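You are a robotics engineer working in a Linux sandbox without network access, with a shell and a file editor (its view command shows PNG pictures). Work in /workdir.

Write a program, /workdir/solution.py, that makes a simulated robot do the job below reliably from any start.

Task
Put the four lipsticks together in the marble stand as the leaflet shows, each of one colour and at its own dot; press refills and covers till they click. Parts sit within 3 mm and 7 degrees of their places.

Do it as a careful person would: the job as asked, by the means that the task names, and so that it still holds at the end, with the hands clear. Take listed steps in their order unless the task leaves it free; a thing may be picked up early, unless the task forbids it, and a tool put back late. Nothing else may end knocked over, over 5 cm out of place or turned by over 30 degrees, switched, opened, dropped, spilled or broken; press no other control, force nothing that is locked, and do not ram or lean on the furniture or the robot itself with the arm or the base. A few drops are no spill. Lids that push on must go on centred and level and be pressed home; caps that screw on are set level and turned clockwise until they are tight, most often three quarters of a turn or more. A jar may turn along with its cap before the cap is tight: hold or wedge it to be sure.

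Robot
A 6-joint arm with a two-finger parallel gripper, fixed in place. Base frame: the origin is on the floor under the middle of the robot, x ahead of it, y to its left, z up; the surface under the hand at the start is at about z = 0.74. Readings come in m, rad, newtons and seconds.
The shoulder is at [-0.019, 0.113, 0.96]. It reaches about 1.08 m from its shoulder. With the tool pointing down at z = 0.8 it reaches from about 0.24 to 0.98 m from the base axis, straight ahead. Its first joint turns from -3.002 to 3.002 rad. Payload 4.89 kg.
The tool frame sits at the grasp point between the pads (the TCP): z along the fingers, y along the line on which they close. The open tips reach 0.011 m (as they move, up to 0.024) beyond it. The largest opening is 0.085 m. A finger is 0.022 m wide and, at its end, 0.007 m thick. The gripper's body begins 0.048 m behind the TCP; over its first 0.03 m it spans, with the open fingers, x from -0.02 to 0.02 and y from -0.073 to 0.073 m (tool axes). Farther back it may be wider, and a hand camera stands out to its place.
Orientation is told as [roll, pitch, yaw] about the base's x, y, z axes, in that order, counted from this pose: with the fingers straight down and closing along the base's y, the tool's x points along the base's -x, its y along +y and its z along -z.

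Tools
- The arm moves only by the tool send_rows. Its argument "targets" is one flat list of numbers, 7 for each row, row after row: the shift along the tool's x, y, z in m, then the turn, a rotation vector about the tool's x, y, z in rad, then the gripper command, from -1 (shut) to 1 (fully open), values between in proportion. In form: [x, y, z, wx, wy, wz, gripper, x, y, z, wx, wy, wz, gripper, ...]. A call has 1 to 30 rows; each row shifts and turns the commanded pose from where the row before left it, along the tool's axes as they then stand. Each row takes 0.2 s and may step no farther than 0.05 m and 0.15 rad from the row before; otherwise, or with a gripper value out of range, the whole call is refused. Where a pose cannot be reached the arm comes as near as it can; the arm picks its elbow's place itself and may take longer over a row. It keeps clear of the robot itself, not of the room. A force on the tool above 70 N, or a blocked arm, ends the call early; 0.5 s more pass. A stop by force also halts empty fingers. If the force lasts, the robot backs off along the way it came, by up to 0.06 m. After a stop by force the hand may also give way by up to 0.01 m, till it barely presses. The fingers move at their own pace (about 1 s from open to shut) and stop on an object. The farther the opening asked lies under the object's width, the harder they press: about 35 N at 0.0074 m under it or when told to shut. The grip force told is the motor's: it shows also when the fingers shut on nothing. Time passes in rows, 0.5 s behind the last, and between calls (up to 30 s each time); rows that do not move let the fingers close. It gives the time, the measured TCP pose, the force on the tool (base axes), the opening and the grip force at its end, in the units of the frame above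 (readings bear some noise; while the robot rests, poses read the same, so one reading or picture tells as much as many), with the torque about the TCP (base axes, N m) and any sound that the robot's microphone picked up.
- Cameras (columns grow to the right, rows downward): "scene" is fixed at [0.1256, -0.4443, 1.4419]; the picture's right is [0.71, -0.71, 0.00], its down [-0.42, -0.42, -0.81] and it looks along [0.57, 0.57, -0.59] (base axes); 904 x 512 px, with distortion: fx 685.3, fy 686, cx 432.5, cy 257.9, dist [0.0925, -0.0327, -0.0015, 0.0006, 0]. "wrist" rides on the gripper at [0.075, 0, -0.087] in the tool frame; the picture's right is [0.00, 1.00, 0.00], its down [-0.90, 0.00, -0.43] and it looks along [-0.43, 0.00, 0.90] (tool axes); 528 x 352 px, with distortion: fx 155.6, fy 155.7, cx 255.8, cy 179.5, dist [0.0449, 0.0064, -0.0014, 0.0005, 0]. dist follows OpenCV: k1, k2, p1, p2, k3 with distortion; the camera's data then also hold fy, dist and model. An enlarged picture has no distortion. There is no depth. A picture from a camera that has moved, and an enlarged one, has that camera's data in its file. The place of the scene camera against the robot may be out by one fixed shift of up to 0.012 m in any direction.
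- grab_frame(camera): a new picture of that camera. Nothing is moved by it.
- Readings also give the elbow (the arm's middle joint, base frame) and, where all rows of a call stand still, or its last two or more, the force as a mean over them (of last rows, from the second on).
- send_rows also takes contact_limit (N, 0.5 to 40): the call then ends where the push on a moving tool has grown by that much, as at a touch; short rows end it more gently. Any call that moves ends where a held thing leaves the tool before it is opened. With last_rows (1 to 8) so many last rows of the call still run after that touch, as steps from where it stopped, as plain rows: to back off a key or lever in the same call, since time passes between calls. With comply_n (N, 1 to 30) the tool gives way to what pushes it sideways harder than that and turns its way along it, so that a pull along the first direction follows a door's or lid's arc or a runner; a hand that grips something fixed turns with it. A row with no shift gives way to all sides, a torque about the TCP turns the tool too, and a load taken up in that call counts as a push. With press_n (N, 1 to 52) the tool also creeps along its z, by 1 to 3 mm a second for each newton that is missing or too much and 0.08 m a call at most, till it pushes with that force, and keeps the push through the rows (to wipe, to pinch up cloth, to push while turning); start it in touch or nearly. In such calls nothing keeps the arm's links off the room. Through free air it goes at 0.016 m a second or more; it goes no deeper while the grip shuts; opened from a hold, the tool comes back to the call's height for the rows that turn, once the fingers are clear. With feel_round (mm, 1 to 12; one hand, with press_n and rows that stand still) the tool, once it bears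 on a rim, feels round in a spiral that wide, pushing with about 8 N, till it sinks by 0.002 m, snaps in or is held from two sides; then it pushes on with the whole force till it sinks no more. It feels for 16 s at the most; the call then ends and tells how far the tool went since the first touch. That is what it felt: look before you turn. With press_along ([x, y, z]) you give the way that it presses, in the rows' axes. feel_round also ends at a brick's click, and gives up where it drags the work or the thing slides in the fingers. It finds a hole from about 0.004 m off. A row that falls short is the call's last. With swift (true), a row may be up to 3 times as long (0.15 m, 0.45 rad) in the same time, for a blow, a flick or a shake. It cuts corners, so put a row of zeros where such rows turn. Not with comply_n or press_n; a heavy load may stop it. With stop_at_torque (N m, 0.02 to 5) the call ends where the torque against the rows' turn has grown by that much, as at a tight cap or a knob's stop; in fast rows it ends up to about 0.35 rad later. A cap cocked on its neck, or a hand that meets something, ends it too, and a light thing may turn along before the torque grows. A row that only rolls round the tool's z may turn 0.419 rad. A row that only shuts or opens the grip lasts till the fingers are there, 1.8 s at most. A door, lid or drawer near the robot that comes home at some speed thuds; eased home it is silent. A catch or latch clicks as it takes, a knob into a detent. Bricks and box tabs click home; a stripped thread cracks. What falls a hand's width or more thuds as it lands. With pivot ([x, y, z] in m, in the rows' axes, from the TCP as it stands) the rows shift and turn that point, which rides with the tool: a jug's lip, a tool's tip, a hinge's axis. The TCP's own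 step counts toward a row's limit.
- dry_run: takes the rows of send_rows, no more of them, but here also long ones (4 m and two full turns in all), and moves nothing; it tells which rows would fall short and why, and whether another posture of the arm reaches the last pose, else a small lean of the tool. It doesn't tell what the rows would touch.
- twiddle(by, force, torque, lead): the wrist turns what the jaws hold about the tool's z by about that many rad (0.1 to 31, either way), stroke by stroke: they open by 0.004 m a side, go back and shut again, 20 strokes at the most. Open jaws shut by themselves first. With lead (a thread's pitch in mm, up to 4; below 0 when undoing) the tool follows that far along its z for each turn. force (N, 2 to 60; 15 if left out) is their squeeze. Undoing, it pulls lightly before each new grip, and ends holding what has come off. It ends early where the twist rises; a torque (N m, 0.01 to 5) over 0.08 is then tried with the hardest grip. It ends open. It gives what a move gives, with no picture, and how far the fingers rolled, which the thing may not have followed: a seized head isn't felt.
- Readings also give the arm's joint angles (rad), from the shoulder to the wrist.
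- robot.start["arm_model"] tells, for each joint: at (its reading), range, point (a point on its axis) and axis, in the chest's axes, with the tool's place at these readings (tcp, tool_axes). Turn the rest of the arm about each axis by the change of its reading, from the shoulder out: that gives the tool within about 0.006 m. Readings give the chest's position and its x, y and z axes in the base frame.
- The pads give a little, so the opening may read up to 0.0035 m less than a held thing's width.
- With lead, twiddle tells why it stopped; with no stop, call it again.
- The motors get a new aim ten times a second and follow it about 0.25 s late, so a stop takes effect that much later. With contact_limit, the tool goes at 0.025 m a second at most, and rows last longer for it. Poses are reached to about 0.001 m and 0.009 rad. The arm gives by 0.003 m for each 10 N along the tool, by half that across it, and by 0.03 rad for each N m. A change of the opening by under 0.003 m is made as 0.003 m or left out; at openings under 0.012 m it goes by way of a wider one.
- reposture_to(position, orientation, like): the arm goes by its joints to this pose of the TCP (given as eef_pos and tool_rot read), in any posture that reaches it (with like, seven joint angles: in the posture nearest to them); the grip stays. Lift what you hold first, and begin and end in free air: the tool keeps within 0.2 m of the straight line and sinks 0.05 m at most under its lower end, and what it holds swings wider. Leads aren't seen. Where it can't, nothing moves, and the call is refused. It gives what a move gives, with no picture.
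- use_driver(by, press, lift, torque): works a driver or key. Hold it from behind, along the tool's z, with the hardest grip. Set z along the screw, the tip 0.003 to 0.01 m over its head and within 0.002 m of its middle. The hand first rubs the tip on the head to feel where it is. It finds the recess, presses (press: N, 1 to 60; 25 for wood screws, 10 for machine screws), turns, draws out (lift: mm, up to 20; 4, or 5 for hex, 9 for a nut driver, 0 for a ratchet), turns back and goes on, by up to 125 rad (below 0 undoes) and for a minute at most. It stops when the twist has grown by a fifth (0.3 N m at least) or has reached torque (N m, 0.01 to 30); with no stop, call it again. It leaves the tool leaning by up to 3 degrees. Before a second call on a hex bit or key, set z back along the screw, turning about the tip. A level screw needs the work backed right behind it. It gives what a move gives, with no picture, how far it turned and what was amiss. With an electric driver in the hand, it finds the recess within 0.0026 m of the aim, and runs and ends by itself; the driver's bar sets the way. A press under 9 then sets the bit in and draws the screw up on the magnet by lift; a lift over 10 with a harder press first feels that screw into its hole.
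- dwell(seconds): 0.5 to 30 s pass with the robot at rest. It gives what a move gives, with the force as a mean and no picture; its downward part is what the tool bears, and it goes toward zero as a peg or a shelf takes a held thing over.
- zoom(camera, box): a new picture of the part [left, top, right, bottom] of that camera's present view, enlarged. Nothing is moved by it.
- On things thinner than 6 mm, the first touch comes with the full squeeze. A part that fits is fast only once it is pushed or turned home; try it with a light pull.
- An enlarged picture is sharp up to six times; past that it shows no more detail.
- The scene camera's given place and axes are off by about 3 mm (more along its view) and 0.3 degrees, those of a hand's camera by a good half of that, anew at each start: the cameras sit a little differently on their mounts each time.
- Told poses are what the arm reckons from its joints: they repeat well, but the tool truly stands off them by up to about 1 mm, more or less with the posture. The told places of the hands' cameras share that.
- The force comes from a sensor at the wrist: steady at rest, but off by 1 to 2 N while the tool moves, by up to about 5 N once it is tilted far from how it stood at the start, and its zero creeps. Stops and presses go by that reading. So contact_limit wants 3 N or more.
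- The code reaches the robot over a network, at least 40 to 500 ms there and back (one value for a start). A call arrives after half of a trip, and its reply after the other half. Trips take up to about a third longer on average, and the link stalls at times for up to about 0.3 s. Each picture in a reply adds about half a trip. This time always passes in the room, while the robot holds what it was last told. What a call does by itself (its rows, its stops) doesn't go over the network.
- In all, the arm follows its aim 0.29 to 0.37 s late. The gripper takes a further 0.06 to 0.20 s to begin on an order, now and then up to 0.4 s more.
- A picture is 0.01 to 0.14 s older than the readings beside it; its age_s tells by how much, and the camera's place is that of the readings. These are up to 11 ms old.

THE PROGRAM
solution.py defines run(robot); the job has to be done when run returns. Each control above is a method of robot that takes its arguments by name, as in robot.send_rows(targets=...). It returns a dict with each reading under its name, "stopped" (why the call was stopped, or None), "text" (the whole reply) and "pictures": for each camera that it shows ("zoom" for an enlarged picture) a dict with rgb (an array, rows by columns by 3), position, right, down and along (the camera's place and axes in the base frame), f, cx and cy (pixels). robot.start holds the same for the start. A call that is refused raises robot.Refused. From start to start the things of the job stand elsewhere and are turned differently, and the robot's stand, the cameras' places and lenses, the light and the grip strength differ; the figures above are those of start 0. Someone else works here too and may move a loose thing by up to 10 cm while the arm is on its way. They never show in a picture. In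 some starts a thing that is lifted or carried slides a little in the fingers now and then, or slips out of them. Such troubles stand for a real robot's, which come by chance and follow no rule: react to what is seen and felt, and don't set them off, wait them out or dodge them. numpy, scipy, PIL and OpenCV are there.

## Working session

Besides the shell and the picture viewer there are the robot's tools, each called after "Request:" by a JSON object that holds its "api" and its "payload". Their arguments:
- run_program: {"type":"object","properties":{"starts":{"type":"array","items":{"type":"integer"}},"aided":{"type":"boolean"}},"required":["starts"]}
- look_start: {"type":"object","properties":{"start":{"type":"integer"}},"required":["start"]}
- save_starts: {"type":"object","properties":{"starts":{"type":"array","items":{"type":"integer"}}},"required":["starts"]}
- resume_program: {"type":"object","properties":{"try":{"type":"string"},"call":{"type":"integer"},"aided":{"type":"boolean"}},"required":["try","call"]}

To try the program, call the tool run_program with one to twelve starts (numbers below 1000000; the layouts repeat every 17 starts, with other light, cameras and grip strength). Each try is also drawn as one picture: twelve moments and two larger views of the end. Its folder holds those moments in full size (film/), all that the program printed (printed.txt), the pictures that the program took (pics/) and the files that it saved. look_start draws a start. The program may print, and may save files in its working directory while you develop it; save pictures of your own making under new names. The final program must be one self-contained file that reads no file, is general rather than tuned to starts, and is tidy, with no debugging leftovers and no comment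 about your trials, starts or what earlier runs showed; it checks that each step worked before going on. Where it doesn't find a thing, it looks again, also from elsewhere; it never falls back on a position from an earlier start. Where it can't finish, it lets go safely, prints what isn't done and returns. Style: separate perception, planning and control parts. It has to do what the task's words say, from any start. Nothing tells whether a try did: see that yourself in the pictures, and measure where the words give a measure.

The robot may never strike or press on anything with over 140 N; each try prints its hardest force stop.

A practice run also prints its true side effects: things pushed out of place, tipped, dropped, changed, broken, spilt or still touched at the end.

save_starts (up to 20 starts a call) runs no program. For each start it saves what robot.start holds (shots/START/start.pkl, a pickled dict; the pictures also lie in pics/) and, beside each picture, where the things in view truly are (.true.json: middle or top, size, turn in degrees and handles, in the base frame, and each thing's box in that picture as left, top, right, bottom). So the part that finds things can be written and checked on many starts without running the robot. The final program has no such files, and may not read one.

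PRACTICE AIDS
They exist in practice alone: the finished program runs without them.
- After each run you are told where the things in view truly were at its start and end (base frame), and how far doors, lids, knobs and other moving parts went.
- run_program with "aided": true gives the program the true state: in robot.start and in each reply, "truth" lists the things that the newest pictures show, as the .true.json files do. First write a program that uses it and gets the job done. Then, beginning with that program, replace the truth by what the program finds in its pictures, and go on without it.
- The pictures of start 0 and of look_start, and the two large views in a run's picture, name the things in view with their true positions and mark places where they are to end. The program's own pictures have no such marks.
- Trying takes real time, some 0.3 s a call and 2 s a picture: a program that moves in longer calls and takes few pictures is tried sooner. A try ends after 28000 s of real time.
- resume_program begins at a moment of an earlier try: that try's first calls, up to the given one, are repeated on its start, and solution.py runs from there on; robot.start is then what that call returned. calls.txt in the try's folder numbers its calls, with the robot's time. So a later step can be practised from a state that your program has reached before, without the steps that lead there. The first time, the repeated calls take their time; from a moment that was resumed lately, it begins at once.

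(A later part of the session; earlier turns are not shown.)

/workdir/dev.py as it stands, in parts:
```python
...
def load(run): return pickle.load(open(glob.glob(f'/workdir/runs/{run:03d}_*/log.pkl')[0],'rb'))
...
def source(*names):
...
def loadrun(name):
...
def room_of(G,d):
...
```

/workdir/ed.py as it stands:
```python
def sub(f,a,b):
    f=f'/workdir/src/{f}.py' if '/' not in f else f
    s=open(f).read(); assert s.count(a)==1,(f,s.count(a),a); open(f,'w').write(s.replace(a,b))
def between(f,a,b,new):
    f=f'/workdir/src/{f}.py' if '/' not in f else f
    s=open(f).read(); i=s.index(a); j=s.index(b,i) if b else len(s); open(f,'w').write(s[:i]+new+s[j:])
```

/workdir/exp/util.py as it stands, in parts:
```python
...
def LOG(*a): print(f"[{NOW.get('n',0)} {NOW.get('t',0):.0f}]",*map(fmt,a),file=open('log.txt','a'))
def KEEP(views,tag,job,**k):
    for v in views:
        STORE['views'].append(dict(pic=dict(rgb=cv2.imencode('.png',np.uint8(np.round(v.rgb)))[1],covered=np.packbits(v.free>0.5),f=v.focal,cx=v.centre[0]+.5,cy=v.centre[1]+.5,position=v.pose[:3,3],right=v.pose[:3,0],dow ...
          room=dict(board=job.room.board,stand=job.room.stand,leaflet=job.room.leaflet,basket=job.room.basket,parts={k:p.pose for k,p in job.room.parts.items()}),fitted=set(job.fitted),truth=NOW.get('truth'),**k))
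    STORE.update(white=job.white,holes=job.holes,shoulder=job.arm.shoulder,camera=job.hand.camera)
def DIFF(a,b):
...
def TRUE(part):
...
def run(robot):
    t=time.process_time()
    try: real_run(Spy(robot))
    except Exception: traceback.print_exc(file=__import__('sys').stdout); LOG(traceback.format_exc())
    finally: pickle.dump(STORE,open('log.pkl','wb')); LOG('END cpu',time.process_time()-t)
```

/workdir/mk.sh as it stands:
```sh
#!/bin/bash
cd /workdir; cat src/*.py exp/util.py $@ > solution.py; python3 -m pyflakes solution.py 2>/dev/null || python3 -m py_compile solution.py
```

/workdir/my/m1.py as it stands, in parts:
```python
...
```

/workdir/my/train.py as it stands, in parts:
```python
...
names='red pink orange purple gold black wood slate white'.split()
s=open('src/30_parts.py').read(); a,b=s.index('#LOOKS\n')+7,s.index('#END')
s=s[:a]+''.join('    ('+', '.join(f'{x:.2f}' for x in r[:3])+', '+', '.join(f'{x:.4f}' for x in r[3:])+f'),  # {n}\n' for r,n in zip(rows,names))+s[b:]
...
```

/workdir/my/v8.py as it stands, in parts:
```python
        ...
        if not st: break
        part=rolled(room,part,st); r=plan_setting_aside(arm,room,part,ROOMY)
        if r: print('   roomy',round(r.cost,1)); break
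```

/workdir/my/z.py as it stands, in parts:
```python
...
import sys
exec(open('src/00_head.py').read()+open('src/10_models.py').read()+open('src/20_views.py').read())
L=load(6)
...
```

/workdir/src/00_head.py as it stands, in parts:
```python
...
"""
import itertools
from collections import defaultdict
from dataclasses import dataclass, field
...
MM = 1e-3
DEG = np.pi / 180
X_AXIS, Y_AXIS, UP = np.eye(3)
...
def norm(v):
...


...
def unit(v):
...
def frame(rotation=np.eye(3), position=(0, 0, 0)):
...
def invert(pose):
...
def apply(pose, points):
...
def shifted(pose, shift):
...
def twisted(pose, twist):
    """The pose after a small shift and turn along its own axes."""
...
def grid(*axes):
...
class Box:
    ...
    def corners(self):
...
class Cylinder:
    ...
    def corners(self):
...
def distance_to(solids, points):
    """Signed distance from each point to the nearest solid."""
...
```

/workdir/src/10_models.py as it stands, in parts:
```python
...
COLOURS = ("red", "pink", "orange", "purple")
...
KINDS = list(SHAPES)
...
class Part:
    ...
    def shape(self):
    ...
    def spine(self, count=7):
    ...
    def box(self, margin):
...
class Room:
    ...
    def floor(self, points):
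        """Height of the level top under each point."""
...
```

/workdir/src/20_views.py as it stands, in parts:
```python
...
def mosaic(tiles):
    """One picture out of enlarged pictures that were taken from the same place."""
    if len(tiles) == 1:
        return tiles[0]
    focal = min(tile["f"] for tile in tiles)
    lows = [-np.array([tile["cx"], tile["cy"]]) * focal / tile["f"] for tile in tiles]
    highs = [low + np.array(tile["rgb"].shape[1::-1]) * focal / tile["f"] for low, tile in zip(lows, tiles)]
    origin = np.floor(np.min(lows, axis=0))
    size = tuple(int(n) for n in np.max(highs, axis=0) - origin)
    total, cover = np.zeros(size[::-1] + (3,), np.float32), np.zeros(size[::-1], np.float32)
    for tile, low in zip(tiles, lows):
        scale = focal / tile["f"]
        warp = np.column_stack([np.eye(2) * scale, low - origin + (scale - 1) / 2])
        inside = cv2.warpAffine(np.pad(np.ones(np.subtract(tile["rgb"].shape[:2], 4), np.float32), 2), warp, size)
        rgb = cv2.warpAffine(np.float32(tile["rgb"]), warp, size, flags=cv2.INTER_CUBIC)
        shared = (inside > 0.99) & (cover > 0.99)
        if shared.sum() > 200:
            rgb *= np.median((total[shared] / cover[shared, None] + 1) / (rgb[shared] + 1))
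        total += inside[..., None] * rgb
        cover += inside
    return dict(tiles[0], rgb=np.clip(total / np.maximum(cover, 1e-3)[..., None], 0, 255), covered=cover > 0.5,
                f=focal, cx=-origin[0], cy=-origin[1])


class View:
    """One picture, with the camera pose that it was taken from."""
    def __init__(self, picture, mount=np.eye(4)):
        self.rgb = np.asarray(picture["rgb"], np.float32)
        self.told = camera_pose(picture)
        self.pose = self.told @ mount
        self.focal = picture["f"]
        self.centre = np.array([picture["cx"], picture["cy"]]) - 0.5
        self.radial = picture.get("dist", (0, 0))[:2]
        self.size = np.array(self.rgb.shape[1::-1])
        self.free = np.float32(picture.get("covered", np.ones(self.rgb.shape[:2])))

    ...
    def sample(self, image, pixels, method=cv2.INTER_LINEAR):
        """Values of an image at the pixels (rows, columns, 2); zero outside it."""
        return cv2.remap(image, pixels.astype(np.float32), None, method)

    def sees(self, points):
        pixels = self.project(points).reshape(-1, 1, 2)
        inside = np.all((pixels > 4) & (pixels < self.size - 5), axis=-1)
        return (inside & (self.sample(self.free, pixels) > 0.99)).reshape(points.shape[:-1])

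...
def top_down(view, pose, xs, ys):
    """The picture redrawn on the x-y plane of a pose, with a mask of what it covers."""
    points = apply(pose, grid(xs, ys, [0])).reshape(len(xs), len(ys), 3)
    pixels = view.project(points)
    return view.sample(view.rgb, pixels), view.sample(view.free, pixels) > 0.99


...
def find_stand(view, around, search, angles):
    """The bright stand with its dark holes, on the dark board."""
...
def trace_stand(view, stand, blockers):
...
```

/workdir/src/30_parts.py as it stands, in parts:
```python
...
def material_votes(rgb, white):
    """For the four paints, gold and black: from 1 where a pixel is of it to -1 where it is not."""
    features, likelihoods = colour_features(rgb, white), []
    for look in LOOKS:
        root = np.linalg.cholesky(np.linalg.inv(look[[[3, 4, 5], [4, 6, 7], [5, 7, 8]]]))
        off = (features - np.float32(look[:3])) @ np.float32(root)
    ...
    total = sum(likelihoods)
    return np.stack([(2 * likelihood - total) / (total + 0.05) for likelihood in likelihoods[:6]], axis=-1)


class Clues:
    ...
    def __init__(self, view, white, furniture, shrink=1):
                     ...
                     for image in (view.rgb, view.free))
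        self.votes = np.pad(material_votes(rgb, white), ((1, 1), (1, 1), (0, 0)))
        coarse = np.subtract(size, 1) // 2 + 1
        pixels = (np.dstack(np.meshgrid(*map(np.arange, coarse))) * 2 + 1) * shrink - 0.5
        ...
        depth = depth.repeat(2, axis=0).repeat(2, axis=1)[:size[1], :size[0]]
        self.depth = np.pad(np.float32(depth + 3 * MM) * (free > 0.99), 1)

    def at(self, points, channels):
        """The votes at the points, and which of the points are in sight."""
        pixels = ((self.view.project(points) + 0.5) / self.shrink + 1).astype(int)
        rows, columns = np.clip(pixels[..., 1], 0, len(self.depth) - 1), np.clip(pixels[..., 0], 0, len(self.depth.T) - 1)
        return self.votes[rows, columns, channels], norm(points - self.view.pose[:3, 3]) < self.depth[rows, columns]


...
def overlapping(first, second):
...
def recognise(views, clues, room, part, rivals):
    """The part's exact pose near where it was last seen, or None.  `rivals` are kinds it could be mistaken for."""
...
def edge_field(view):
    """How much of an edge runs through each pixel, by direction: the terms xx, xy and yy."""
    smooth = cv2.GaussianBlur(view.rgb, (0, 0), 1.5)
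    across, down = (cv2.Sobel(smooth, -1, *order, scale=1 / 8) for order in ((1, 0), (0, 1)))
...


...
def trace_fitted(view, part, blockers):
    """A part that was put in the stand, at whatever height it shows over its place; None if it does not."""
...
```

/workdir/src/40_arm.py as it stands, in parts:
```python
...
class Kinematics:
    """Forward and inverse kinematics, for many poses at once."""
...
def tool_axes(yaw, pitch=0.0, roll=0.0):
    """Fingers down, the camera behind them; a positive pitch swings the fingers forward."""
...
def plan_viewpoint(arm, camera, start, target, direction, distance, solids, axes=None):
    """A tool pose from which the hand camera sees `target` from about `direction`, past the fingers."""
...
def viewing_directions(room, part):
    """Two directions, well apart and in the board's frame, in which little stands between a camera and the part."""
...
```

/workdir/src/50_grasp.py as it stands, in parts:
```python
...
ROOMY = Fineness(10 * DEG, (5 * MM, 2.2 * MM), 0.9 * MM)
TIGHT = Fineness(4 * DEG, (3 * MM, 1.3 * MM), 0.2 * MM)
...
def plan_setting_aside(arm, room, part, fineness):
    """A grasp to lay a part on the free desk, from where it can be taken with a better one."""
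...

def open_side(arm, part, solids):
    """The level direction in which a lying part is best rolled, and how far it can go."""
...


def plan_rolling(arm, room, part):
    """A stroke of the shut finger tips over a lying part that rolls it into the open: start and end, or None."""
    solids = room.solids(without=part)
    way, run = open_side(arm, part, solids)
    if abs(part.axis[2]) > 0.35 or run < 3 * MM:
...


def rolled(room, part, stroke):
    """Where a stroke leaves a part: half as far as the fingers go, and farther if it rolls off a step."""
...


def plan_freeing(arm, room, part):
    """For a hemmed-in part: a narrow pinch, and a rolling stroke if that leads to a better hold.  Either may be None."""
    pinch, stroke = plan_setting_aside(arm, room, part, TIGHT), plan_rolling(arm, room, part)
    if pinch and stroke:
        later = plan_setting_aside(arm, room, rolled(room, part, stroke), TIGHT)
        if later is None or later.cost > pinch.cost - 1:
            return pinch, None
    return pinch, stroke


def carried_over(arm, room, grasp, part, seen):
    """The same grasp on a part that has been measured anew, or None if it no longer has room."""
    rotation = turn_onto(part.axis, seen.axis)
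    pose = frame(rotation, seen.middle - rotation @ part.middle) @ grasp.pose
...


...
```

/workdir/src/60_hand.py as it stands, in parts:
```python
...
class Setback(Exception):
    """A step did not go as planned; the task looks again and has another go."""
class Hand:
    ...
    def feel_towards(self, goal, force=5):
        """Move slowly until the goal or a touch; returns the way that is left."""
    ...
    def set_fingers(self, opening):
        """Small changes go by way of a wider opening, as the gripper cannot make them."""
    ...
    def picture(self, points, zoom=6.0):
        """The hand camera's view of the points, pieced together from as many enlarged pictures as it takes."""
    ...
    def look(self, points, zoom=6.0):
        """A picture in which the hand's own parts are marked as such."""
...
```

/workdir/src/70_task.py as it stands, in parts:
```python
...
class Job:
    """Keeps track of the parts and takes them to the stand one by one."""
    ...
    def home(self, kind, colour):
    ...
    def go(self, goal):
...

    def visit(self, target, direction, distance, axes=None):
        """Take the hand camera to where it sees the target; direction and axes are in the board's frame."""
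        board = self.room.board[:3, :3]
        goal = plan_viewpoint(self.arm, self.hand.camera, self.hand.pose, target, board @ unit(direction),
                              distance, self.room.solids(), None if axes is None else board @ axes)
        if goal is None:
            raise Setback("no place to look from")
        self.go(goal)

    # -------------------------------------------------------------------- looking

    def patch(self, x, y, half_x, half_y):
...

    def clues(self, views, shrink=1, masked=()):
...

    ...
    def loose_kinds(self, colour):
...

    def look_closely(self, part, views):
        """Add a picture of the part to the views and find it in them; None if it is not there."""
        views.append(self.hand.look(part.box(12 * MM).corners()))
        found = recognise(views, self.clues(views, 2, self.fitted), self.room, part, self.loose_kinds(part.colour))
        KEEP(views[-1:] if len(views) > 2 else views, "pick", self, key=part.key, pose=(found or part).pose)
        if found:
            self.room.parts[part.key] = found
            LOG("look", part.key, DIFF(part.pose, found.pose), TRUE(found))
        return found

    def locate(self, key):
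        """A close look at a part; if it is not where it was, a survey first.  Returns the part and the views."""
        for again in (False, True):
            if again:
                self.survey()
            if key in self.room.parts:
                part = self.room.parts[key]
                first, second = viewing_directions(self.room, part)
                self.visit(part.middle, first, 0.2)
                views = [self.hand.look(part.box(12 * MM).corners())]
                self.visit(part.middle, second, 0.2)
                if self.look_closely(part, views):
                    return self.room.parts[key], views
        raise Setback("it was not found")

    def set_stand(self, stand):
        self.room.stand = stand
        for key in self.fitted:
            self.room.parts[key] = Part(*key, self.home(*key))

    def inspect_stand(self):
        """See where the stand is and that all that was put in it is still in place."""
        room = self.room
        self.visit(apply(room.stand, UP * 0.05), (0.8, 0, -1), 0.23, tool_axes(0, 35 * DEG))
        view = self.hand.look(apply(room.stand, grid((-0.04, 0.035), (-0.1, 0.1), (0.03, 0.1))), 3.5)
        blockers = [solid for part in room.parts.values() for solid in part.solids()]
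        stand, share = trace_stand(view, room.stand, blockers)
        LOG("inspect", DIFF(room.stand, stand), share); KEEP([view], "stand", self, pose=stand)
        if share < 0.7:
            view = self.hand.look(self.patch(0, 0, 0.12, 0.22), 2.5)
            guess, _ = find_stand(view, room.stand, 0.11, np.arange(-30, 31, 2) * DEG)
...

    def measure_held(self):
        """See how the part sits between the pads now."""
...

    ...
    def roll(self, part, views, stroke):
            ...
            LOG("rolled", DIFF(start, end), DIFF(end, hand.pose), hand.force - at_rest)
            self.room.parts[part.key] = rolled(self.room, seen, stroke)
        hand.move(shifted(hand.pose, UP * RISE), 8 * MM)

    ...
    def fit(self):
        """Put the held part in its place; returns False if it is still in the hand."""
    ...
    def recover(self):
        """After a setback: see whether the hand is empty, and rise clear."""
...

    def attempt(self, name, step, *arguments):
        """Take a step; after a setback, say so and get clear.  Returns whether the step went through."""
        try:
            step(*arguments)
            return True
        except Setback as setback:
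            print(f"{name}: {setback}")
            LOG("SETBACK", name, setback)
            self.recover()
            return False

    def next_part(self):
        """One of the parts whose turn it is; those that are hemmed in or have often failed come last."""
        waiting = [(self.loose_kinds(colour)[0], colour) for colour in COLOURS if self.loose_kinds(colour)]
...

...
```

```bash
cd /workdir && for s in 30 9 15 18; do echo "--- $s"; grep -E "==|SETBACK|rolled|survey|grasp|laid" runs/021_start$s/log.txt | cut -c1-150 | grep -v "== cover.* 1$" | head -70; done
```

```text
--- 30
[63 51] survey 12 5
[63 51] == case-red 1
[72 75] grasp 1.0(a45A r0 g5.0 d16.0 h29 w21)
[89 107] == case-pink 1
[99 122] grasp 1.0(a45A r0 g5.0 d16.0 h29 w21)
[121 160] == case-orange 1
[131 172] grasp 2.8(a60B r0 g5.0 d9.1 h29 w21)
[149 210] == case-purple 1
[158 224] grasp 1.0(a45A r0 g5.0 d16.0 h29 w21)
[175 253] == refill-red 1
[187 272] grasp 2.7(a105B r10 g5.0 d7.1 h5 w13)
[198 295] laid d[-0.2, -0.5, 0.1] 0.3deg [0.9, 0.2, 0.2]
[200 298] == refill-red 2
[212 314] grasp 2.6(a45A r-0 g5.0 d7.1 h29 w17)
[239 368] == refill-pink 1
[251 387] grasp 2.0(a120B r0 g5.0 d7.1 h35 w17)
[262 414] laid d[-0.7, 0.5, 0.8] 0.0deg [-0.5, -0.2, 0.2]
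[264 418] == refill-pink 2
[274 434] grasp 2.7(a45A r0 g5.0 d7.1 h29 w17)
[298 483] == refill-orange 1
[304 490] == refill-purple 1
[316 506] grasp 2.6(a75B r-0 g5.0 d5.0 h32 w17)
[352 579] == refill-orange 2
[362 597] grasp 5.4(a90B r20 g1.3 d2.0 h5 w13)
[373 623] laid d[0.9, 0.1, -0.4] 0.2deg [0.2, -0.6, 0.4]
[375 627] == refill-orange 3
[385 642] grasp 2.6(a45A r-0 g5.0 d7.1 h29 w17)
[391 657] SETBACK orange refill stopped in row 18: the held thing left the tool; the commanded pose is now the measured one
[393 660] == refill-orange 4
[498 735] survey 12 11
[510 768] grasp 3.0(a105B r-0 g5.0 d5.0 h5 w13)
[516 781] SETBACK orange refill stopped in row 8: the held thing left the tool; the commanded pose is now the measured one
[518 784] == refill-orange 5
[615 853] survey 12 11
[623 874] == refill-orange 6
[638 915] rolled d[-31.7, -4.5, 0.0] 0.0deg d[-0.1, 0.0, 0.4] 0.5deg [0.6, -1.7, 5.1]
[639 918] == refill-orange 7
[651 932] grasp 2.8(a60A r0 g5.0 d7.1 h32 w17)
[684 986] grasp 1.9(a60A r0 g5.0 d9.1 h35 w21)
[720 1053] grasp 1.5(a45A r-0 g5.0 d9.1 h32 w21)
[755 1128] grasp 1.5(a90A r0 g5.0 d6.0 h24 w48)
[763 1149] laid d[-0.1, -0.3, 0.3] 0.2deg [0.1, -0.2, 0.9]
[765 1152] == cover-orange 2
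[775 1168] grasp 1.5(a45A r0 g5.0 d9.1 h32 w21)
[811 1234] grasp 2.2(a90A r0 g5.0 d2.0 h24 w48)
[819 1254] laid d[-1.1, -0.2, -0.2] 0.0deg [0.3, -0.6, 0.9]
[821 1257] == cover-purple 2
[831 1274] grasp 1.6(a45A r-0 g5.0 d9.1 h32 w21)
--- 9
[61 61] survey 12 5
[61 61] == case-red 1
[70 88] grasp 1.0(a30A r0 g5.0 d16.0 h26 w21)
[87 123] == case-pink 1
[97 141] grasp 1.0(a45A r0 g5.0 d16.0 h29 w21)
[117 183] == case-orange 1
[126 198] grasp 1.0(a45A r0 g5.0 d16.0 h29 w21)
[130 208] SETBACK orange case the fingers missed it
[132 212] == case-orange 2
[243 317] survey 12 11
[253 346] grasp 1.0(a45A r0 g5.0 d16.0 h29 w21)
[270 379] == case-purple 1
[279 395] grasp 1.0(a45A r0 g5.0 d16.0 h29 w21)
[296 430] == refill-red 1
[306 446] grasp 0.2(a45A r0 g5.0 d16.0 h29 w17)
[328 488] == refill-pink 1
[338 510] grasp 2.6(a75B r-0 g5.0 d5.0 h32 w17)
[360 557] == refill-orange 1
[372 580] grasp 1.8(a90B r-0 g5.0 d5.0 h35 w17)
[383 609] laid d[-0.1, -0.0, -0.3] 0.4deg [0.1, 1.1, 0.9]
[385 612] == refill-orange 2
[394 628] grasp 2.4(a30A r0 g5.0 d7.1 h26 w17)
[400 646] SETBACK orange refill stopped in row 21: the held thing left the tool; the commanded pose is now the measured one
[402 649] == refill-orange 3
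[507 748] survey 12 11
[513 770] == refill-purple 1
[523 790] grasp 2.4(a75B r0 g5.0 d5.0 h32 w17)
[544 834] == refill-orange 4
[557 875] rolled d[-29.8, 2.1, -8.0] 0.0deg d[0.1, -0.2, 0.8] 0.2deg [-1.6, 0.0, 5.6]
[558 878] == refill-orange 5
[568 893] grasp 2.8(a45A r0 g5.0 d7.1 h29 w17)
[603 960] grasp 2.8(a60A r0 g5.0 d9.1 h32 w21)
[642 1038] grasp 1.1(a60A r-10 g5.0 d11.0 h38 w21)
[678 1114] grasp 1.6(a45A r0 g5.0 d9.1 h32 w21)
[713 1181] grasp 1.6(a45A r-0 g5.0 d9.1 h32 w21)
--- 15
[63 50] survey 12 5
[63 50] == case-red 1
[73 71] grasp 2.8(a60B r0 g5.0 d9.1 h29 w21)
[91 108] == case-pink 1
[101 124] grasp 1.0(a45A r0 g5.0 d16.0 h29 w21)
[119 157] == case-orange 1
[129 171] grasp 1.0(a45A r0 g5.0 d16.0 h29 w21)
[146 201] == case-purple 1
[156 217] grasp 1.2(a90A r0 g5.0 d5.0 h17 w21)
[166 240] laid d[-0.3, 0.5, 0.8] 0.1deg [-0.3, 0.2, 0.4]
[168 244] == case-purple 2
[177 259] grasp 2.4(a60A r0 g5.0 d9.1 h29 w21)
[200 302] == refill-red 1
[213 320] grasp 2.6(a30A r-0 g5.0 d5.0 h26 w17)
[237 361] == refill-pink 1
[248 382] grasp 2.6(a75B r-0 g5.0 d5.0 h32 w17)
[279 444] == refill-orange 1
[290 463] SETBACK orange refill it has moved
[291 466] == refill-orange 2
[403 546] survey 12 11
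[409 570] == refill-purple 1
[419 588] grasp 1.2(a90A r0 g5.0 d5.0 h29 w17)
[430 614] laid d[-0.1, -0.4, -0.0] 0.2deg [0.2, 0.5, -0.5]
[432 617] == refill-purple 2
[441 631] grasp 2.4(a75B r-0 g5.0 d5.0 h32 w17)
[463 676] == refill-orange 3
[478 708] rolled d[10.5, 17.0, 0.0] 0.0deg d[0.2, -0.2, -1.0] 0.1deg [0.1, -0.3, 5.6]
[479 711] == refill-orange 4
[489 729] grasp 3.9(a45A r0 g5.0 d7.1 h29 w17)
[494 740] SETBACK orange refill no clear way
[495 748] == refill-orange 5
[501 769] laid d[-0.2, 0.3, 0.6] 0.3deg [-0.1, 0.7, 1.0]
[515 790] grasp 2.3(a30A r-0 g5.0 d7.1 h26 w17)
[549 850] grasp 1.7(a45A r-0 g5.0 d9.1 h32 w21)
[584 916] grasp 1.5(a45A r-0 g5.0 d9.1 h32 w21)
[619 976] grasp 2.7(a60A r0 g5.0 d9.1 h14 w21)
[666 1068] grasp 2.2(a60B r-0 g5.0 d9.1 h20 w21)
--- 18
[63 46] survey 12 5
[63 46] == case-red 1
[72 68] grasp 1.0(a45A r0 g5.0 d16.0 h29 w21)
[90 106] == case-pink 1
[99 120] grasp 1.0(a45A r0 g5.0 d16.0 h29 w21)
[118 159] == case-orange 1
[128 172] grasp 2.8(a60B r-0 g5.0 d9.1 h29 w21)
[148 210] == case-purple 1
[158 225] grasp 1.0(a45A r0 g5.0 d16.0 h29 w21)
[176 262] == refill-red 1
[184 271] == refill-pink 1
[196 290] grasp 1.9(a105B r-0 g2.2 d5.0 h32 w17)
[206 313] laid d[-0.4, 0.2, -0.4] 0.5deg [-0.6, -0.1, 0.3]
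[208 317] == refill-pink 2
[218 331] grasp 2.6(a45A r0 g5.0 d7.1 h29 w17)
[224 344] SETBACK pink refill stopped in row 5: the held thing left the tool; the commanded pose is now the measured one
[226 346] == refill-pink 3
[323 412] survey 12 11
[333 438] grasp 2.7(a75B r-0 g5.0 d5.0 h32 w17)
[356 480] == refill-orange 1
[368 495] grasp 2.6(a75B r0 g5.0 d5.0 h32 w17)
[398 557] == refill-purple 1
[408 571] grasp 2.4(a75B r0 g5.0 d5.0 h32 w17)
[431 614] == refill-red 2
[446 643] rolled d[-0.0, -18.7, -5.0] 0.0deg d[0.4, -0.1, 0.5] 0.5deg [-2.0, -1.5, 5.0]
[447 646] == refill-red 3
[462 679] rolled d[-0.0, -31.0, -5.5] 0.0deg d[-0.2, -0.5, 0.1] 0.2deg [-2.2, -2.2, 5.2]
[463 681] == refill-red 4
[482 718] rolled d[-0.2, -31.0, -5.5] 0.0deg d[0.2, -0.5, -0.0] 0.3deg [-0.7, -1.1, 4.7]
[483 720] == refill-red 5
[497 740] grasp 4.5(a90B r-10 g5.0 d3.0 h26 w17)
[508 765] laid d[0.4, -0.0, -0.5] 0.0deg [0.4, 0.2, 1.4]
[510 768] == refill-red 6
[522 783] grasp 2.7(a45A r-0 g5.0 d7.1 h29 w17)
[557 840] grasp 1.2(a105A r0 g5.0 d9.1 h17 w21)
[568 866] laid d[-0.5, -0.4, 0.3] 0.5deg [0.6, -0.2, 1.2]
[570 869] == cover-red 2
[580 885] grasp 1.6(a45A r0 g5.0 d9.1 h32 w21)
[612 944] grasp 2.4(a90A r0 g5.0 d2.0 h24 w48)
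[621 969] laid d[-0.7, -0.6, 1.5] 0.2deg [-0.8, 0.7, 1.6]
[623 972] == cover-pink 2
[633 989] grasp 1.6(a45A r0 g5.0 d9.1 h32 w21)
[666 1048] grasp 1.3(a30A r0 g5.0 d9.1 h29 w21)
[699 1108] grasp 2.2(a90A r0 g5.0 d2.0 h24 w48)
[708 1132] laid d[-0.3, 0.4, -0.4] 0.1deg [-0.2, 0.5, 0.1]
[710 1136] == cover-purple 2
[720 1154] grasp 1.6(a45A r0 g5.0 d9.1 h32 w21)
```

```bash
cd /workdir && python3 - <<'E'
from ed import *
sub('20_views','''    return dict(tiles[0], rgb=np.clip(total / np.maximum(cover, 1e-3)[..., None], 0, 255), covered=cover > 0.5,
                f=focal, cx=-origin[0], cy=-origin[1])''','''    rgb = np.clip(total / np.maximum(cover, 1e-3)[..., None], 0, 255).round()
    return dict(tiles[0], rgb=rgb, covered=cover > 0.5, f=focal, cx=-origin[0], cy=-origin[1])''')
sub('20_views','self.rgb = np.asarray(picture["rgb"], np.float32)','self.rgb = np.ascontiguousarray(picture["rgb"], np.uint8)')
sub('20_views','self.free = np.float32(picture.get("covered", np.ones(self.rgb.shape[:2])))','self.free = np.array(picture.get("covered", np.ones(self.rgb.shape[:2])), np.uint8)')
sub('20_views','return cv2.remap(image, pixels.astype(np.float32), None, method)','return np.float32(cv2.remap(image, np.float32(pixels), None, method))')
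sub('20_views','(inside & (self.sample(self.free, pixels) > 0.99))','(inside & (self.sample(self.free, pixels) > 0))')
sub('20_views','view.sample(view.free, pixels) > 0.99','view.sample(view.free, pixels) > 0')
sub('30_parts','''    """For the four paints, gold and black: from 1 where a pixel is of it to -1 where it is not."""''','''    """For the four paints, gold and black: from 100 where a pixel is of it to -100 where it is not."""''')
sub('30_parts','''    return np.stack([(2 * likelihood - total) / (total + 0.05) for likelihood in likelihoods[:6]], axis=-1)''','''    return np.dstack([np.int8(100 * (2 * likelihood - total) / (total + 0.05)) for likelihood in likelihoods[:6]])''')
sub('30_parts','''        self.votes = np.pad(material_votes(rgb, white), ((1, 1), (1, 1), (0, 0)))
''','''        votes = np.vstack([material_votes(np.float32(band), white) for band in np.array_split(rgb, 8)])
        self.votes = np.pad(votes, ((1, 1), (1, 1), (0, 0)))
''')
sub('30_parts','self.depth = np.pad(np.float32(depth + 3 * MM) * (free > 0.99), 1)','self.depth = np.pad(np.float16(depth + 3 * MM) * (free > 0), 1)')
sub('30_parts','''        """The votes at the points, and which of the points are in sight."""''','''        """The votes at the points, from -1 to 1, and which of the points are in sight."""''')
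sub('30_parts','return self.votes[rows, columns, channels], norm(','return self.votes[rows, columns, channels] / 100, norm(')
sub('30_parts','smooth = cv2.GaussianBlur(view.rgb, (0, 0), 1.5)','smooth = cv2.GaussianBlur(np.float32(view.rgb), (0, 0), 1.5)')
between('50_grasp','def open_side','def plan_rolling','''def open_side(arm, room, part):
    """The level direction in which a lying part is best rolled, and how far it can go without dropping off a step."""
    solids = room.solids(without=part)
    ways, steps = unit(np.cross(UP, part.axis)) * [[1], [-1]], np.arange(0, 50, 2) * MM
    spines = part.spine() + (steps[:, None, None] * ways)[:, :, None]
    gaps, floors = distance_to(solids, spines).min(axis=2), room.floor(spines)[..., 2:-2].max(axis=2)
    free = (gaps > np.minimum(gaps[0], part.shape.radius) - 1.5 * MM) & (floors > floors[0] - MM)
    runs = np.cumprod(free, axis=0).sum(axis=0) * 2 * MM
    headroom = distance_to(solids, part.middle + (UP + ways) * part.shape.radius)
    side = np.argmax(runs + headroom + 5 * MM * ways @ unit(arm.shoulder - part.middle))
    return ways[side], runs[side] - 5 * MM


''')
sub('50_grasp','way, run = open_side(arm, part, solids)','way, run = open_side(arm, room, part)')
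between('50_grasp','def rolled','def plan_freeing','''def rolled(part, stroke):
    """Where a stroke leaves a part: it goes half as far as the fingers."""
    return part.at(shifted(part.pose, (stroke[1] - stroke[0])[:3, 3] * (0.5, 0.5, 0)))


''')
sub('50_grasp','rolled(room, part, stroke)','rolled(part, stroke)')
sub('70_task','rolled(self.room, seen, stroke)','rolled(seen, stroke)')
E
sed -i 's/rolled(room,part,st)/rolled(part,st)/' my/v8.py
sed -i "s/LOG('END cpu',time.process_time()-t)/LOG('END cpu',time.process_time()-t,'rss',__import__('resource').getrusage(0).ru_maxrss>>10)/" exp/util.py
sed -i 's/np.uint8(np.round(v.rgb))/v.rgb/' exp/util.py
./py my/m1.py; (./py my/v8.py 0 > /tmp/a.txt &  ./py my/v8.py 1 > /tmp/b.txt; wait); cat /tmp/a.txt /tmp/b.txt
```

```text
[(65, (602, 1497, 3)), (65, (628, 1495, 3)), (65, (597, 1488, 3)), (65, (805, 1487, 3)), (65, (597, 1497, 3)), (491, (838, 1332, 3)), (491, (605, 1497, 3)), (491, (878, 1275, 3)), (491, (611, 1496, 3)), (491, (849, 1354, 3)), (491, (834, 1302, 3)), (491, (847, 1303, 3)), (491, (874, 1268, 3)), (491, (646, 1246, 3)), (491, (613, 1495, 3)), (491, (594, 1497, 3))]
259.28
(11132068, 17352586)
(100429724, 140465823) 6.1750054359436035
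(100593542, 140466398) 10.158185958862305
1 red [  3. 438.   8.] None (30, array([ -0., -19.,  -5.])) 2.7
1 red [  3. 429.   8.] 7.5 (25, array([ -0., -31.,  -7.])) 8.7
1 red [  3. 414.   8.] 5.7 (20, array([ -0., -31.,  -5.])) 12.1
   roomy 5.3
2 orange [148. 262.   8.] 3.6 None 6.2
3 orange [ 17. 347.  16.] None None 0.8
6 red [ 78. 314.  17.] 6.8 (28, array([18., -1.,  1.])) 10.7
   roomy 4.5
8 red [ 26. 359.   8.] 6.7 (6, array([-1., 32.,  1.])) 11.4
   roomy 2.7
8 pink [135. 105.   7.] 5.4 (25, array([-30.,   5.,  -7.])) 10.7
   roomy 4.0
13 orange [ 87. 298.  14.] 6.2 None 6.0
14 orange [127. 197.   8.] 5.8 (10, array([-16.,  27.,  -3.])) 9.6
   roomy 2.9
16 orange [ 77. 274.  16.] 4.7 (0, array([18., -1.,  0.])) 9.1
   roomy 3.7
```

```bash
cd /workdir && python3 - <<'E'
from ed import *
sub('50_grasp','''def open_side(arm, room, part):
    """The level direction in which a lying part is best rolled, and how far it can go without dropping off a step."""''','''def open_side(arm, room, part, drop):
    """The level direction in which a lying part is best rolled, and how far it can go with no more than a given drop."""''')
sub('50_grasp','(floors > floors[0] - MM)','(floors > floors[0] - drop)')
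sub('50_grasp','def plan_rolling(arm, room, part):','def plan_rolling(arm, room, part, drop=MM):')
sub('50_grasp','way, run = open_side(arm, room, part)','way, run = open_side(arm, room, part, drop)')
between('50_grasp','def plan_freeing','def carried_over','''def plan_freeing(arm, room, part):
    """For a hemmed-in part: a narrow pinch, and a rolling stroke if that leads to a better hold.  Either may be None.

    A part that rolls off a step may go far, so that is the last choice.
    """
    pinch, stroke = plan_setting_aside(arm, room, part, TIGHT), plan_rolling(arm, room, part)
    if pinch is None:
        return None, stroke or plan_rolling(arm, room, part, 15 * MM)
    later = stroke and plan_setting_aside(arm, room, rolled(part, stroke), TIGHT)
    return pinch, stroke if later and later.cost < pinch.cost - 1 else None


''')
E
cat > my/v10.py <<'E'
from dev import *
exec(source('00','10','20','30','40','50'))
L=pickle.load(open('runs/021_start6/log.pkl','rb')); d=[d for d in L['views'] if d['tag']=='survey'][-1]
room=room_of(globals(),d); arm=Kinematics(L['shoulder']); part=room.parts['refill','red']; print(part.middle,part.axis,norm((part.middle-arm.shoulder)[:2]),apply(invert(room.board),part.middle))
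for dr in viewing_directions(room,part):
    for dist in (0.2,0.26,0.32,0.4):
        g=plan_viewpoint(arm,L['camera'],d['tool'],part.middle,room.board[:3,:3]@dr,dist,room.solids())
        print(np.round(dr,2),dist,None if g is None else np.round(g[:3,2:].T,2))
print(plan_setting_aside(arm,room,part,ROOMY),plan_setting_aside(arm,room,part,TIGHT))
E
./py my/v10.py
```

```text
[0.28531085 1.08779037 0.74792717] [ 0.58601792 -0.81029809  0.        ] 1.1109975328268333 [0.24595007 0.30274137 0.0084318 ]
[ 0.1  -0.29 -0.95] 0.2 None
[ 0.1  -0.29 -0.95] 0.26 [[ 0.32  0.62 -0.72]
 [ 0.27  1.02  0.93]]
[ 0.1  -0.29 -0.95] 0.32 [[ 0.29  0.57 -0.77]
 [ 0.23  1.    0.97]]
[ 0.1  -0.29 -0.95] 0.4 [[ 0.29  0.57 -0.77]
 [ 0.2   0.98  1.05]]
[ 0.5   0.25 -0.83] 0.2 [[-0.05  0.69 -0.72]
 [ 0.2   1.04  0.85]]
[ 0.5   0.25 -0.83] 0.26 [[ 0.13  0.63 -0.77]
 [ 0.24  1.02  0.91]]
[ 0.5   0.25 -0.83] 0.32 [[ 0.13  0.63 -0.77]
 [ 0.25  1.    0.98]]
[ 0.5   0.25 -0.83] 0.4 [[ 0.06  0.58 -0.81]
 [ 0.26  0.97  1.05]]
None None
```

```bash
cd /workdir && python3 - <<'E'
from ed import *
between('70_task','    def visit(self','    # -------------------------------------------------------------------- looking','''    def visit(self, target, direction, distance, axes=None):
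        """Take the hand camera to where it sees the target; direction and axes are in the board's frame."""
        board = self.room.board[:3, :3]
        for farther in (1, 1.3, 1.6):
            goal = plan_viewpoint(self.arm, self.hand.camera, self.hand.pose, target, board @ unit(direction),
                                  distance * farther, self.room.solids(), None if axes is None else board @ axes)
            if goal is not None:
                return self.go(goal)
        raise Setback("no place to look from")

''')
between('70_task','    def look_closely(self','    def measure_held','''    def look_closely(self, part, views):
        """Add a picture of the part to the views and find it in them; None if it is not there."""
        views.append(self.hand.look(part.box(12 * MM).corners()))
        masked = [key for key in self.fitted if not overlapping(part, self.room.parts[key])]
        found = recognise(views, self.clues(views, 2, masked), self.room, part, self.loose_kinds(part.colour))
        KEEP(views[-1:] if len(views) > 2 else views, "pick", self, key=part.key, pose=(found or part).pose)
        if found:
            self.room.parts[part.key] = found
            LOG("look", part.key, DIFF(part.pose, found.pose), TRUE(found))
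        return found

    def locate(self, key):
        """A close look at a part, and a search if it is not where it was.  Returns the part and the views."""
        for search in (None, self.inspect_stand, self.survey):
            if search:
                self.attempt("search", search)
            if key in self.room.parts:
                part = self.room.parts[key]
                first, second = viewing_directions(self.room, part)
                self.visit(part.middle, first, 0.2)
                views = [self.hand.look(part.box(12 * MM).corners())]
                self.visit(part.middle, second, 0.2)
                if self.look_closely(part, views):
                    return self.room.parts[key], views
                del self.room.parts[key]
        raise Setback("it was not found")

    def inspect_stand(self):
        """See where the stand is and that all that was put in it is still in place."""
        room = self.room
        self.visit(apply(room.stand, UP * 0.05), (0.8, 0, -1), 0.23, tool_axes(0, 35 * DEG))
        view = self.hand.look(apply(room.stand, grid((-0.04, 0.035), (-0.1, 0.1), (0.03, 0.1))), 3.5)
        blockers = [solid for part in room.parts.values() for solid in part.solids()]
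        stand, share = trace_stand(view, room.stand, blockers)
        LOG("inspect", DIFF(room.stand, stand), share); KEEP([view], "stand", self, pose=stand)
        if share < 0.7:
            view = self.hand.look(self.patch(0, 0, 0.12, 0.22), 2.5)
            guess, _ = find_stand(view, room.stand, 0.11, np.arange(-30, 31, 2) * DEG)
            stand, share = max((stand, share), trace_stand(view, guess, []), key=lambda fit: fit[1])
            LOG("searched", DIFF(room.stand, stand), share); KEEP([view], "stand", self, pose=stand)
        if share < 0.4:
            raise Setback("the stand was not found")
        room.stand = stand
        room.parts.update({key: Part(*key, self.home(*key)) for key in self.fitted})
        for colour in COLOURS:
            if not self.find_perched(view, colour):
                self.check_fitted(view, colour)

    def find_perched(self, view, colour):
        """Whether a colour's next part, lost or not pressed home, rests loose on its place."""
        room = self.room
        for kind in self.loose_kinds(colour)[:1]:
            part = Part(kind, colour, self.home(kind, colour))
            elsewhere = part.key in room.parts and not overlapping(room.parts[part.key], part)
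            if not elsewhere and not (self.held and self.held.key == part.key):
                seen = trace_fitted(view, part, room.solids(without=part))
                if seen:
                    room.parts[part.key] = seen
                    return True
        return False

    def check_fitted(self, view, colour):
        """A colour's topmost part counts as loose again if it does not show in its place."""
        room = self.room
        for kind in [kind for kind in KINDS if (kind, colour) in self.fitted][-1:]:
            part = room.parts[kind, colour]
            seen = trace_fitted(view, part, room.solids(without=part))
            if seen is None or norm(seen.middle - part.middle) > 2.5 * MM:
                print(f"{colour} {kind}: it is not seen in its place")
                self.fitted.remove(part.key)
                room.parts[part.key] = seen or part

''')
between('70_task','    def attempt(self','    def next_part','''    def attempt(self, name, step, *arguments):
        """Take a step; after a setback, say so and get clear.  Returns whether the step went through."""
        try:
            step(*arguments)
            return True
        except (Setback, ValueError, cv2.error) as setback:      # the last two: a picture that shows too little
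            print(f"{name}: {setback}")
            LOG("SETBACK", name, setback, "" if isinstance(setback, Setback) else traceback.format_exc())
        with contextlib.suppress(Setback):
            self.recover()
        return False

''')
sub('00_head','import itertools\n','import contextlib\nimport itertools\n')
E
cat > exp/perch.py <<'E'

_slide,_press=Job.slide_in,Job.press_home
SEEN=defaultdict(int)
def slide_in(self,seat,spiral):
    k=self.held.kind; SEEN[k]+=1
    if SEEN[k]==2:
        LOG('TEST drop',k)
        self.hand.feel_towards(shifted(self.hand.pose,-UP*8*MM))
        self.hand.set_fingers(self.held_width+8*MM)
        raise Setback('test drop')
    return _slide(self,seat,spiral)
def press_home(self,at_rest):
    k=self.held.kind
    if SEEN[k]==4:
        LOG('TEST no press',k); return False
    return _press(self,at_rest)
Job.slide_in,Job.press_home=slide_in,press_home
E
./mk.sh exp/perch.py
cat > my/t_stand.py <<'E'
from dev import *
exec(source('00','10','20','30','40','50'))
rng=np.random.default_rng(0)
for r in ('021_start6','021_start30','021_start9'):
    L=loadrun(r); sv=[d for d in L['views'] if d['tag']=='survey']
    for d in (sv[2],sv[7]):
        v=View(d['pic']); room=room_of(globals(),d)
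        for k in range(3):
            p=twisted(room.stand,[*rng.uniform(-.06,.06,2),0,0,0,rng.uniform(-.3,.3)])
            g,m=find_stand(v,p,0.11,np.arange(-30,31,2)*DEG); s,sh=trace_stand(v,g,[])
            print(r,np.round((s-room.stand)[:3,3]*1e3,1),round(m,2),round(sh,2))
E
./py my/t_stand.py
```

```text
021_start6 [0.1 0.4 0. ] 0.64 1.0
021_start6 [0.1 0.4 0. ] 0.64 1.0
021_start6 [0.1 0.4 0. ] 0.64 1.0
021_start6 [-0.2 -0.5  0. ] 0.68 0.83
021_start6 [-0.2 -0.5  0. ] 0.69 0.83
021_start6 [-0.2 -0.5  0. ] 0.68 0.83
021_start30 [-0.   0.2  0. ] 0.65 1.0
021_start30 [-0.   0.2  0. ] 0.65 1.0
021_start30 [-0.   0.2  0. ] 0.65 1.0
021_start30 [-0.5 -0.2  0. ] 0.69 0.9
021_start30 [-0.5 -0.2  0. ] 0.69 0.9
021_start30 [-0.5 -0.2  0. ] 0.69 0.9
021_start9 [0.4 0.1 0. ] 0.62 1.0
021_start9 [0.4 0.1 0. ] 0.63 1.0
021_start9 [0.4 0.1 0. ] 0.62 1.0
021_start9 [ 0.1 -0.2 -0. ] 0.65 0.95
021_start9 [ 0.1 -0.2 -0. ] 0.67 0.95
021_start9 [ 0.1 -0.2 -0. ] 0.66 0.95
```

```bash
cd /workdir && cat runs/021*/log.txt | grep " height " | python3 -c "
import sys,numpy as np
R=[l.split() for l in sys.stdin]
for k in ('case','refill','cover'):
    a=np.array([(float(r[4]),float(r[5])) for r in R if r[3].startswith(k)])
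    print(k,len(a),np.percentile(a[:,0],[0,1,50,99,100]).round(2),np.percentile(a[:,1],[0,1,10,50]).round(2))
"; cat runs/021*/log.txt | grep -B1 -A0 "push.*True" | grep push | awk '{print $4}' | sort -n | sed -n '1p;20p;40p;60p;$p'; cat runs/021*/log.txt | grep " slide " | awk '{print $4}' | sort -n | tr '\n' ' '
```

```text
case 209 [-1.02 -0.98 -0.27  0.52  0.56] [0.79 0.82 0.86 0.92]
refill 170 [-0.76 -0.71  0.09  0.69  0.71] [0.81 0.83 0.88 0.95]
cover 96 [-0.57 -0.55 -0.03  0.68  0.71] [0.77 0.82 0.86 0.91]
-5.50
-1.80
-1.70
-1.50
-1.30
-0.34 -0.29 -0.22 -0.21 -0.19 -0.17 -0.0779 -0.0742 -0.0551 -0.0533 -0.0442 -0.0234 0.0220 0.0358 0.0628 0.0798 0.0829 0.12 0.13 0.15 0.17 0.26 0.26 0.32 0.33 0.37 0.37 0.45 0.48 0.48 0.61 0.62 0.69 0.69 0.73 0.73 0.74 0.74 0.79 0.82 0.82 0.84 0.85 0.85 0.86 0.86 0.89 0.90 0.90 0.92 0.94 0.97 1.00 1.01 1.02 1.05 1.06 1.06 1.09 1.10 1.13 1.15 1.18 1.20 1.20 1.22 1.23 1.26 1.29 1.30 1.31 1.32 1.32 1.33 1.38 1.39 1.40 1.46 1.48 1.48 1.48 1.48 1.55 1.62 1.63 1.64 1.64 1.66 1.66 1.69 1.70 1.74 1.74 1.75 1.79 1.83 1.88 1.88 1.89 1.95 1.97 2.03 2.07 2.09 2.12 2.18 2.19 2.20 2.20 2.26 2.26 2.31 2.36 2.39 2.47 2.49 2.50 2.52 2.57 2.60 2.60 2.69 2.81 2.93 3.50 4.74 14.46 14.88 15.17 15.18 15.30 15.49 15.55 15.87 15.96 15.99 16.15 16.50 16.70 17.62 17.62 22.91 23.01 23.11 23.31 24.21 24.51 24.51 24.92 24.99 25.02 25.12 25.69 
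```

Request:
{"api": "run_program", "payload": {"starts": [21,22], "aided": true}}

```text
start 21: the program ran to its end; ended at 1245 s after 711 calls; force stops 0; side effects: none; picture: runs/022_start21/film.png
truly, at the start (base frame, m): lipstick case middle [0.702, 0.679, 0.758], turned 124.0 degrees; lipstick case middle [0.539, 0.66, 0.766], turned 103.0 degrees; lipstick case middle [0.505, 0.154, 0.75], turned 94.0 degrees; lipstick case middle [0.541, 0.431, 0.766], turned 144.0 degrees; lipstick refill middle [0.552, 0.368, 0.756], turned 70.0 degrees; lipstick cover middle [0.461, 0.279, 0.751], turned 5.0 degrees; lipstick refill middle [0.696, 0.294, 0.756], turned 112.0 degrees; lipstick cover middle [0.57, 0.023, 0.758], turned -59.0 degrees; lipstick refill middle [0.487, 0.483, 0.749], turned 9.0 degrees; lipstick cover middle [0.588, 0.101, 0.758], turned -123.0 degrees; lipstick refill middle [0.743, 0.276, 0.748], turned -33.0 degrees; lipstick cover middle [0.689, 0.056, 0.758], turned 177.0 degrees
truly, at the end (base frame, m): lipstick case middle [0.631, 0.387, 0.776], turned 99.0 degrees; lipstick case middle [0.631, 0.339, 0.776], turned 99.0 degrees; lipstick case middle [0.632, 0.292, 0.776], turned 105.0 degrees; lipstick case middle [0.632, 0.243, 0.776], turned 130.0 degrees; lipstick cover middle [0.631, 0.387, 0.818], turned 167.0 degrees; lipstick cover middle [0.631, 0.339, 0.818], turned 143.0 degrees; lipstick cover middle [0.632, 0.292, 0.818], turned 101.0 degrees; lipstick cover middle [0.632, 0.243, 0.818], turned -171.0 degrees; lipstick stand middle [0.622, 0.315, 0.761], turned -90.0 degrees; lipstick work board middle [0.625, 0.315, 0.75], turned -90.0 degrees; lipstick leaflet middle [0.88,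 0.315, 0.873], turned -90.0 degrees
pink case: test drop
pink refill: test drop
pink cover: test drop
orange cover: it has shifted
orange cover: it has shifted
orange cover: it has shifted
orange cover: it has shifted

start 22: the program ran to its end; ended at 1322 s after 768 calls; force stops 0; side effects: none; picture: runs/022_start22/film.png
truly, at the start (base frame, m): lipstick case middle [0.68, 0.413, 0.769], turned -69.0 degrees; lipstick case middle [0.605, 0.563, 0.758], turned 137.0 degrees; lipstick case middle [0.837, 0.505, 0.75], turned 83.0 degrees; lipstick case middle [0.848, 0.617, 0.75], turned 92.0 degrees; lipstick refill middle [0.597, 0.386, 0.749], turned 41.0 degrees; lipstick cover middle [0.737, -0.173, 0.751], turned -79.0 degrees; lipstick refill middle [0.846, 0.332, 0.748], turned 17.0 degrees; lipstick cover middle [0.668, 0.06, 0.758], turned -15.0 degrees; lipstick refill middle [0.544, 0.52, 0.749], turned -25.0 degrees; lipstick cover middle [0.571, 0.042, 0.751], turned -1.0 degrees; lipstick refill middle [0.864, 0.44, 0.749], turned 169.0 degrees; lipstick cover middle [0.679, -0.035, 0.758], turned 34.0 degrees
truly, at the end (base frame, m): lipstick case middle [0.731, 0.336, 0.776], turned -9.0 degrees; lipstick case middle [0.73, 0.288, 0.776], turned -107.0 degrees; lipstick case middle [0.73, 0.24, 0.776], turned 87.0 degrees; lipstick case middle [0.73, 0.192, 0.776], turned -5.0 degrees; lipstick cover middle [0.731, 0.336, 0.818], turned 111.0 degrees; lipstick cover middle [0.73, 0.288, 0.818], turned 160.0 degrees; lipstick cover middle [0.73, 0.24, 0.818], turned -102.0 degrees; lipstick cover middle [0.73, 0.192, 0.818], turned 129.0 degrees; lipstick stand middle [0.722, 0.265, 0.761], turned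 -90.0 degrees; lipstick work board middle [0.725, 0.265, 0.75], turned -90.0 degrees; lipstick leaflet middle [0.98, 0.265, 0.873], turned -90.0 degrees
pink case: test drop
pink refill: test drop
pink cover: test drop
pink cover: it has shifted
pink cover: it has shifted
pink cover: it has shifted
pink cover: it has shifted
pink cover: it has shifted
```

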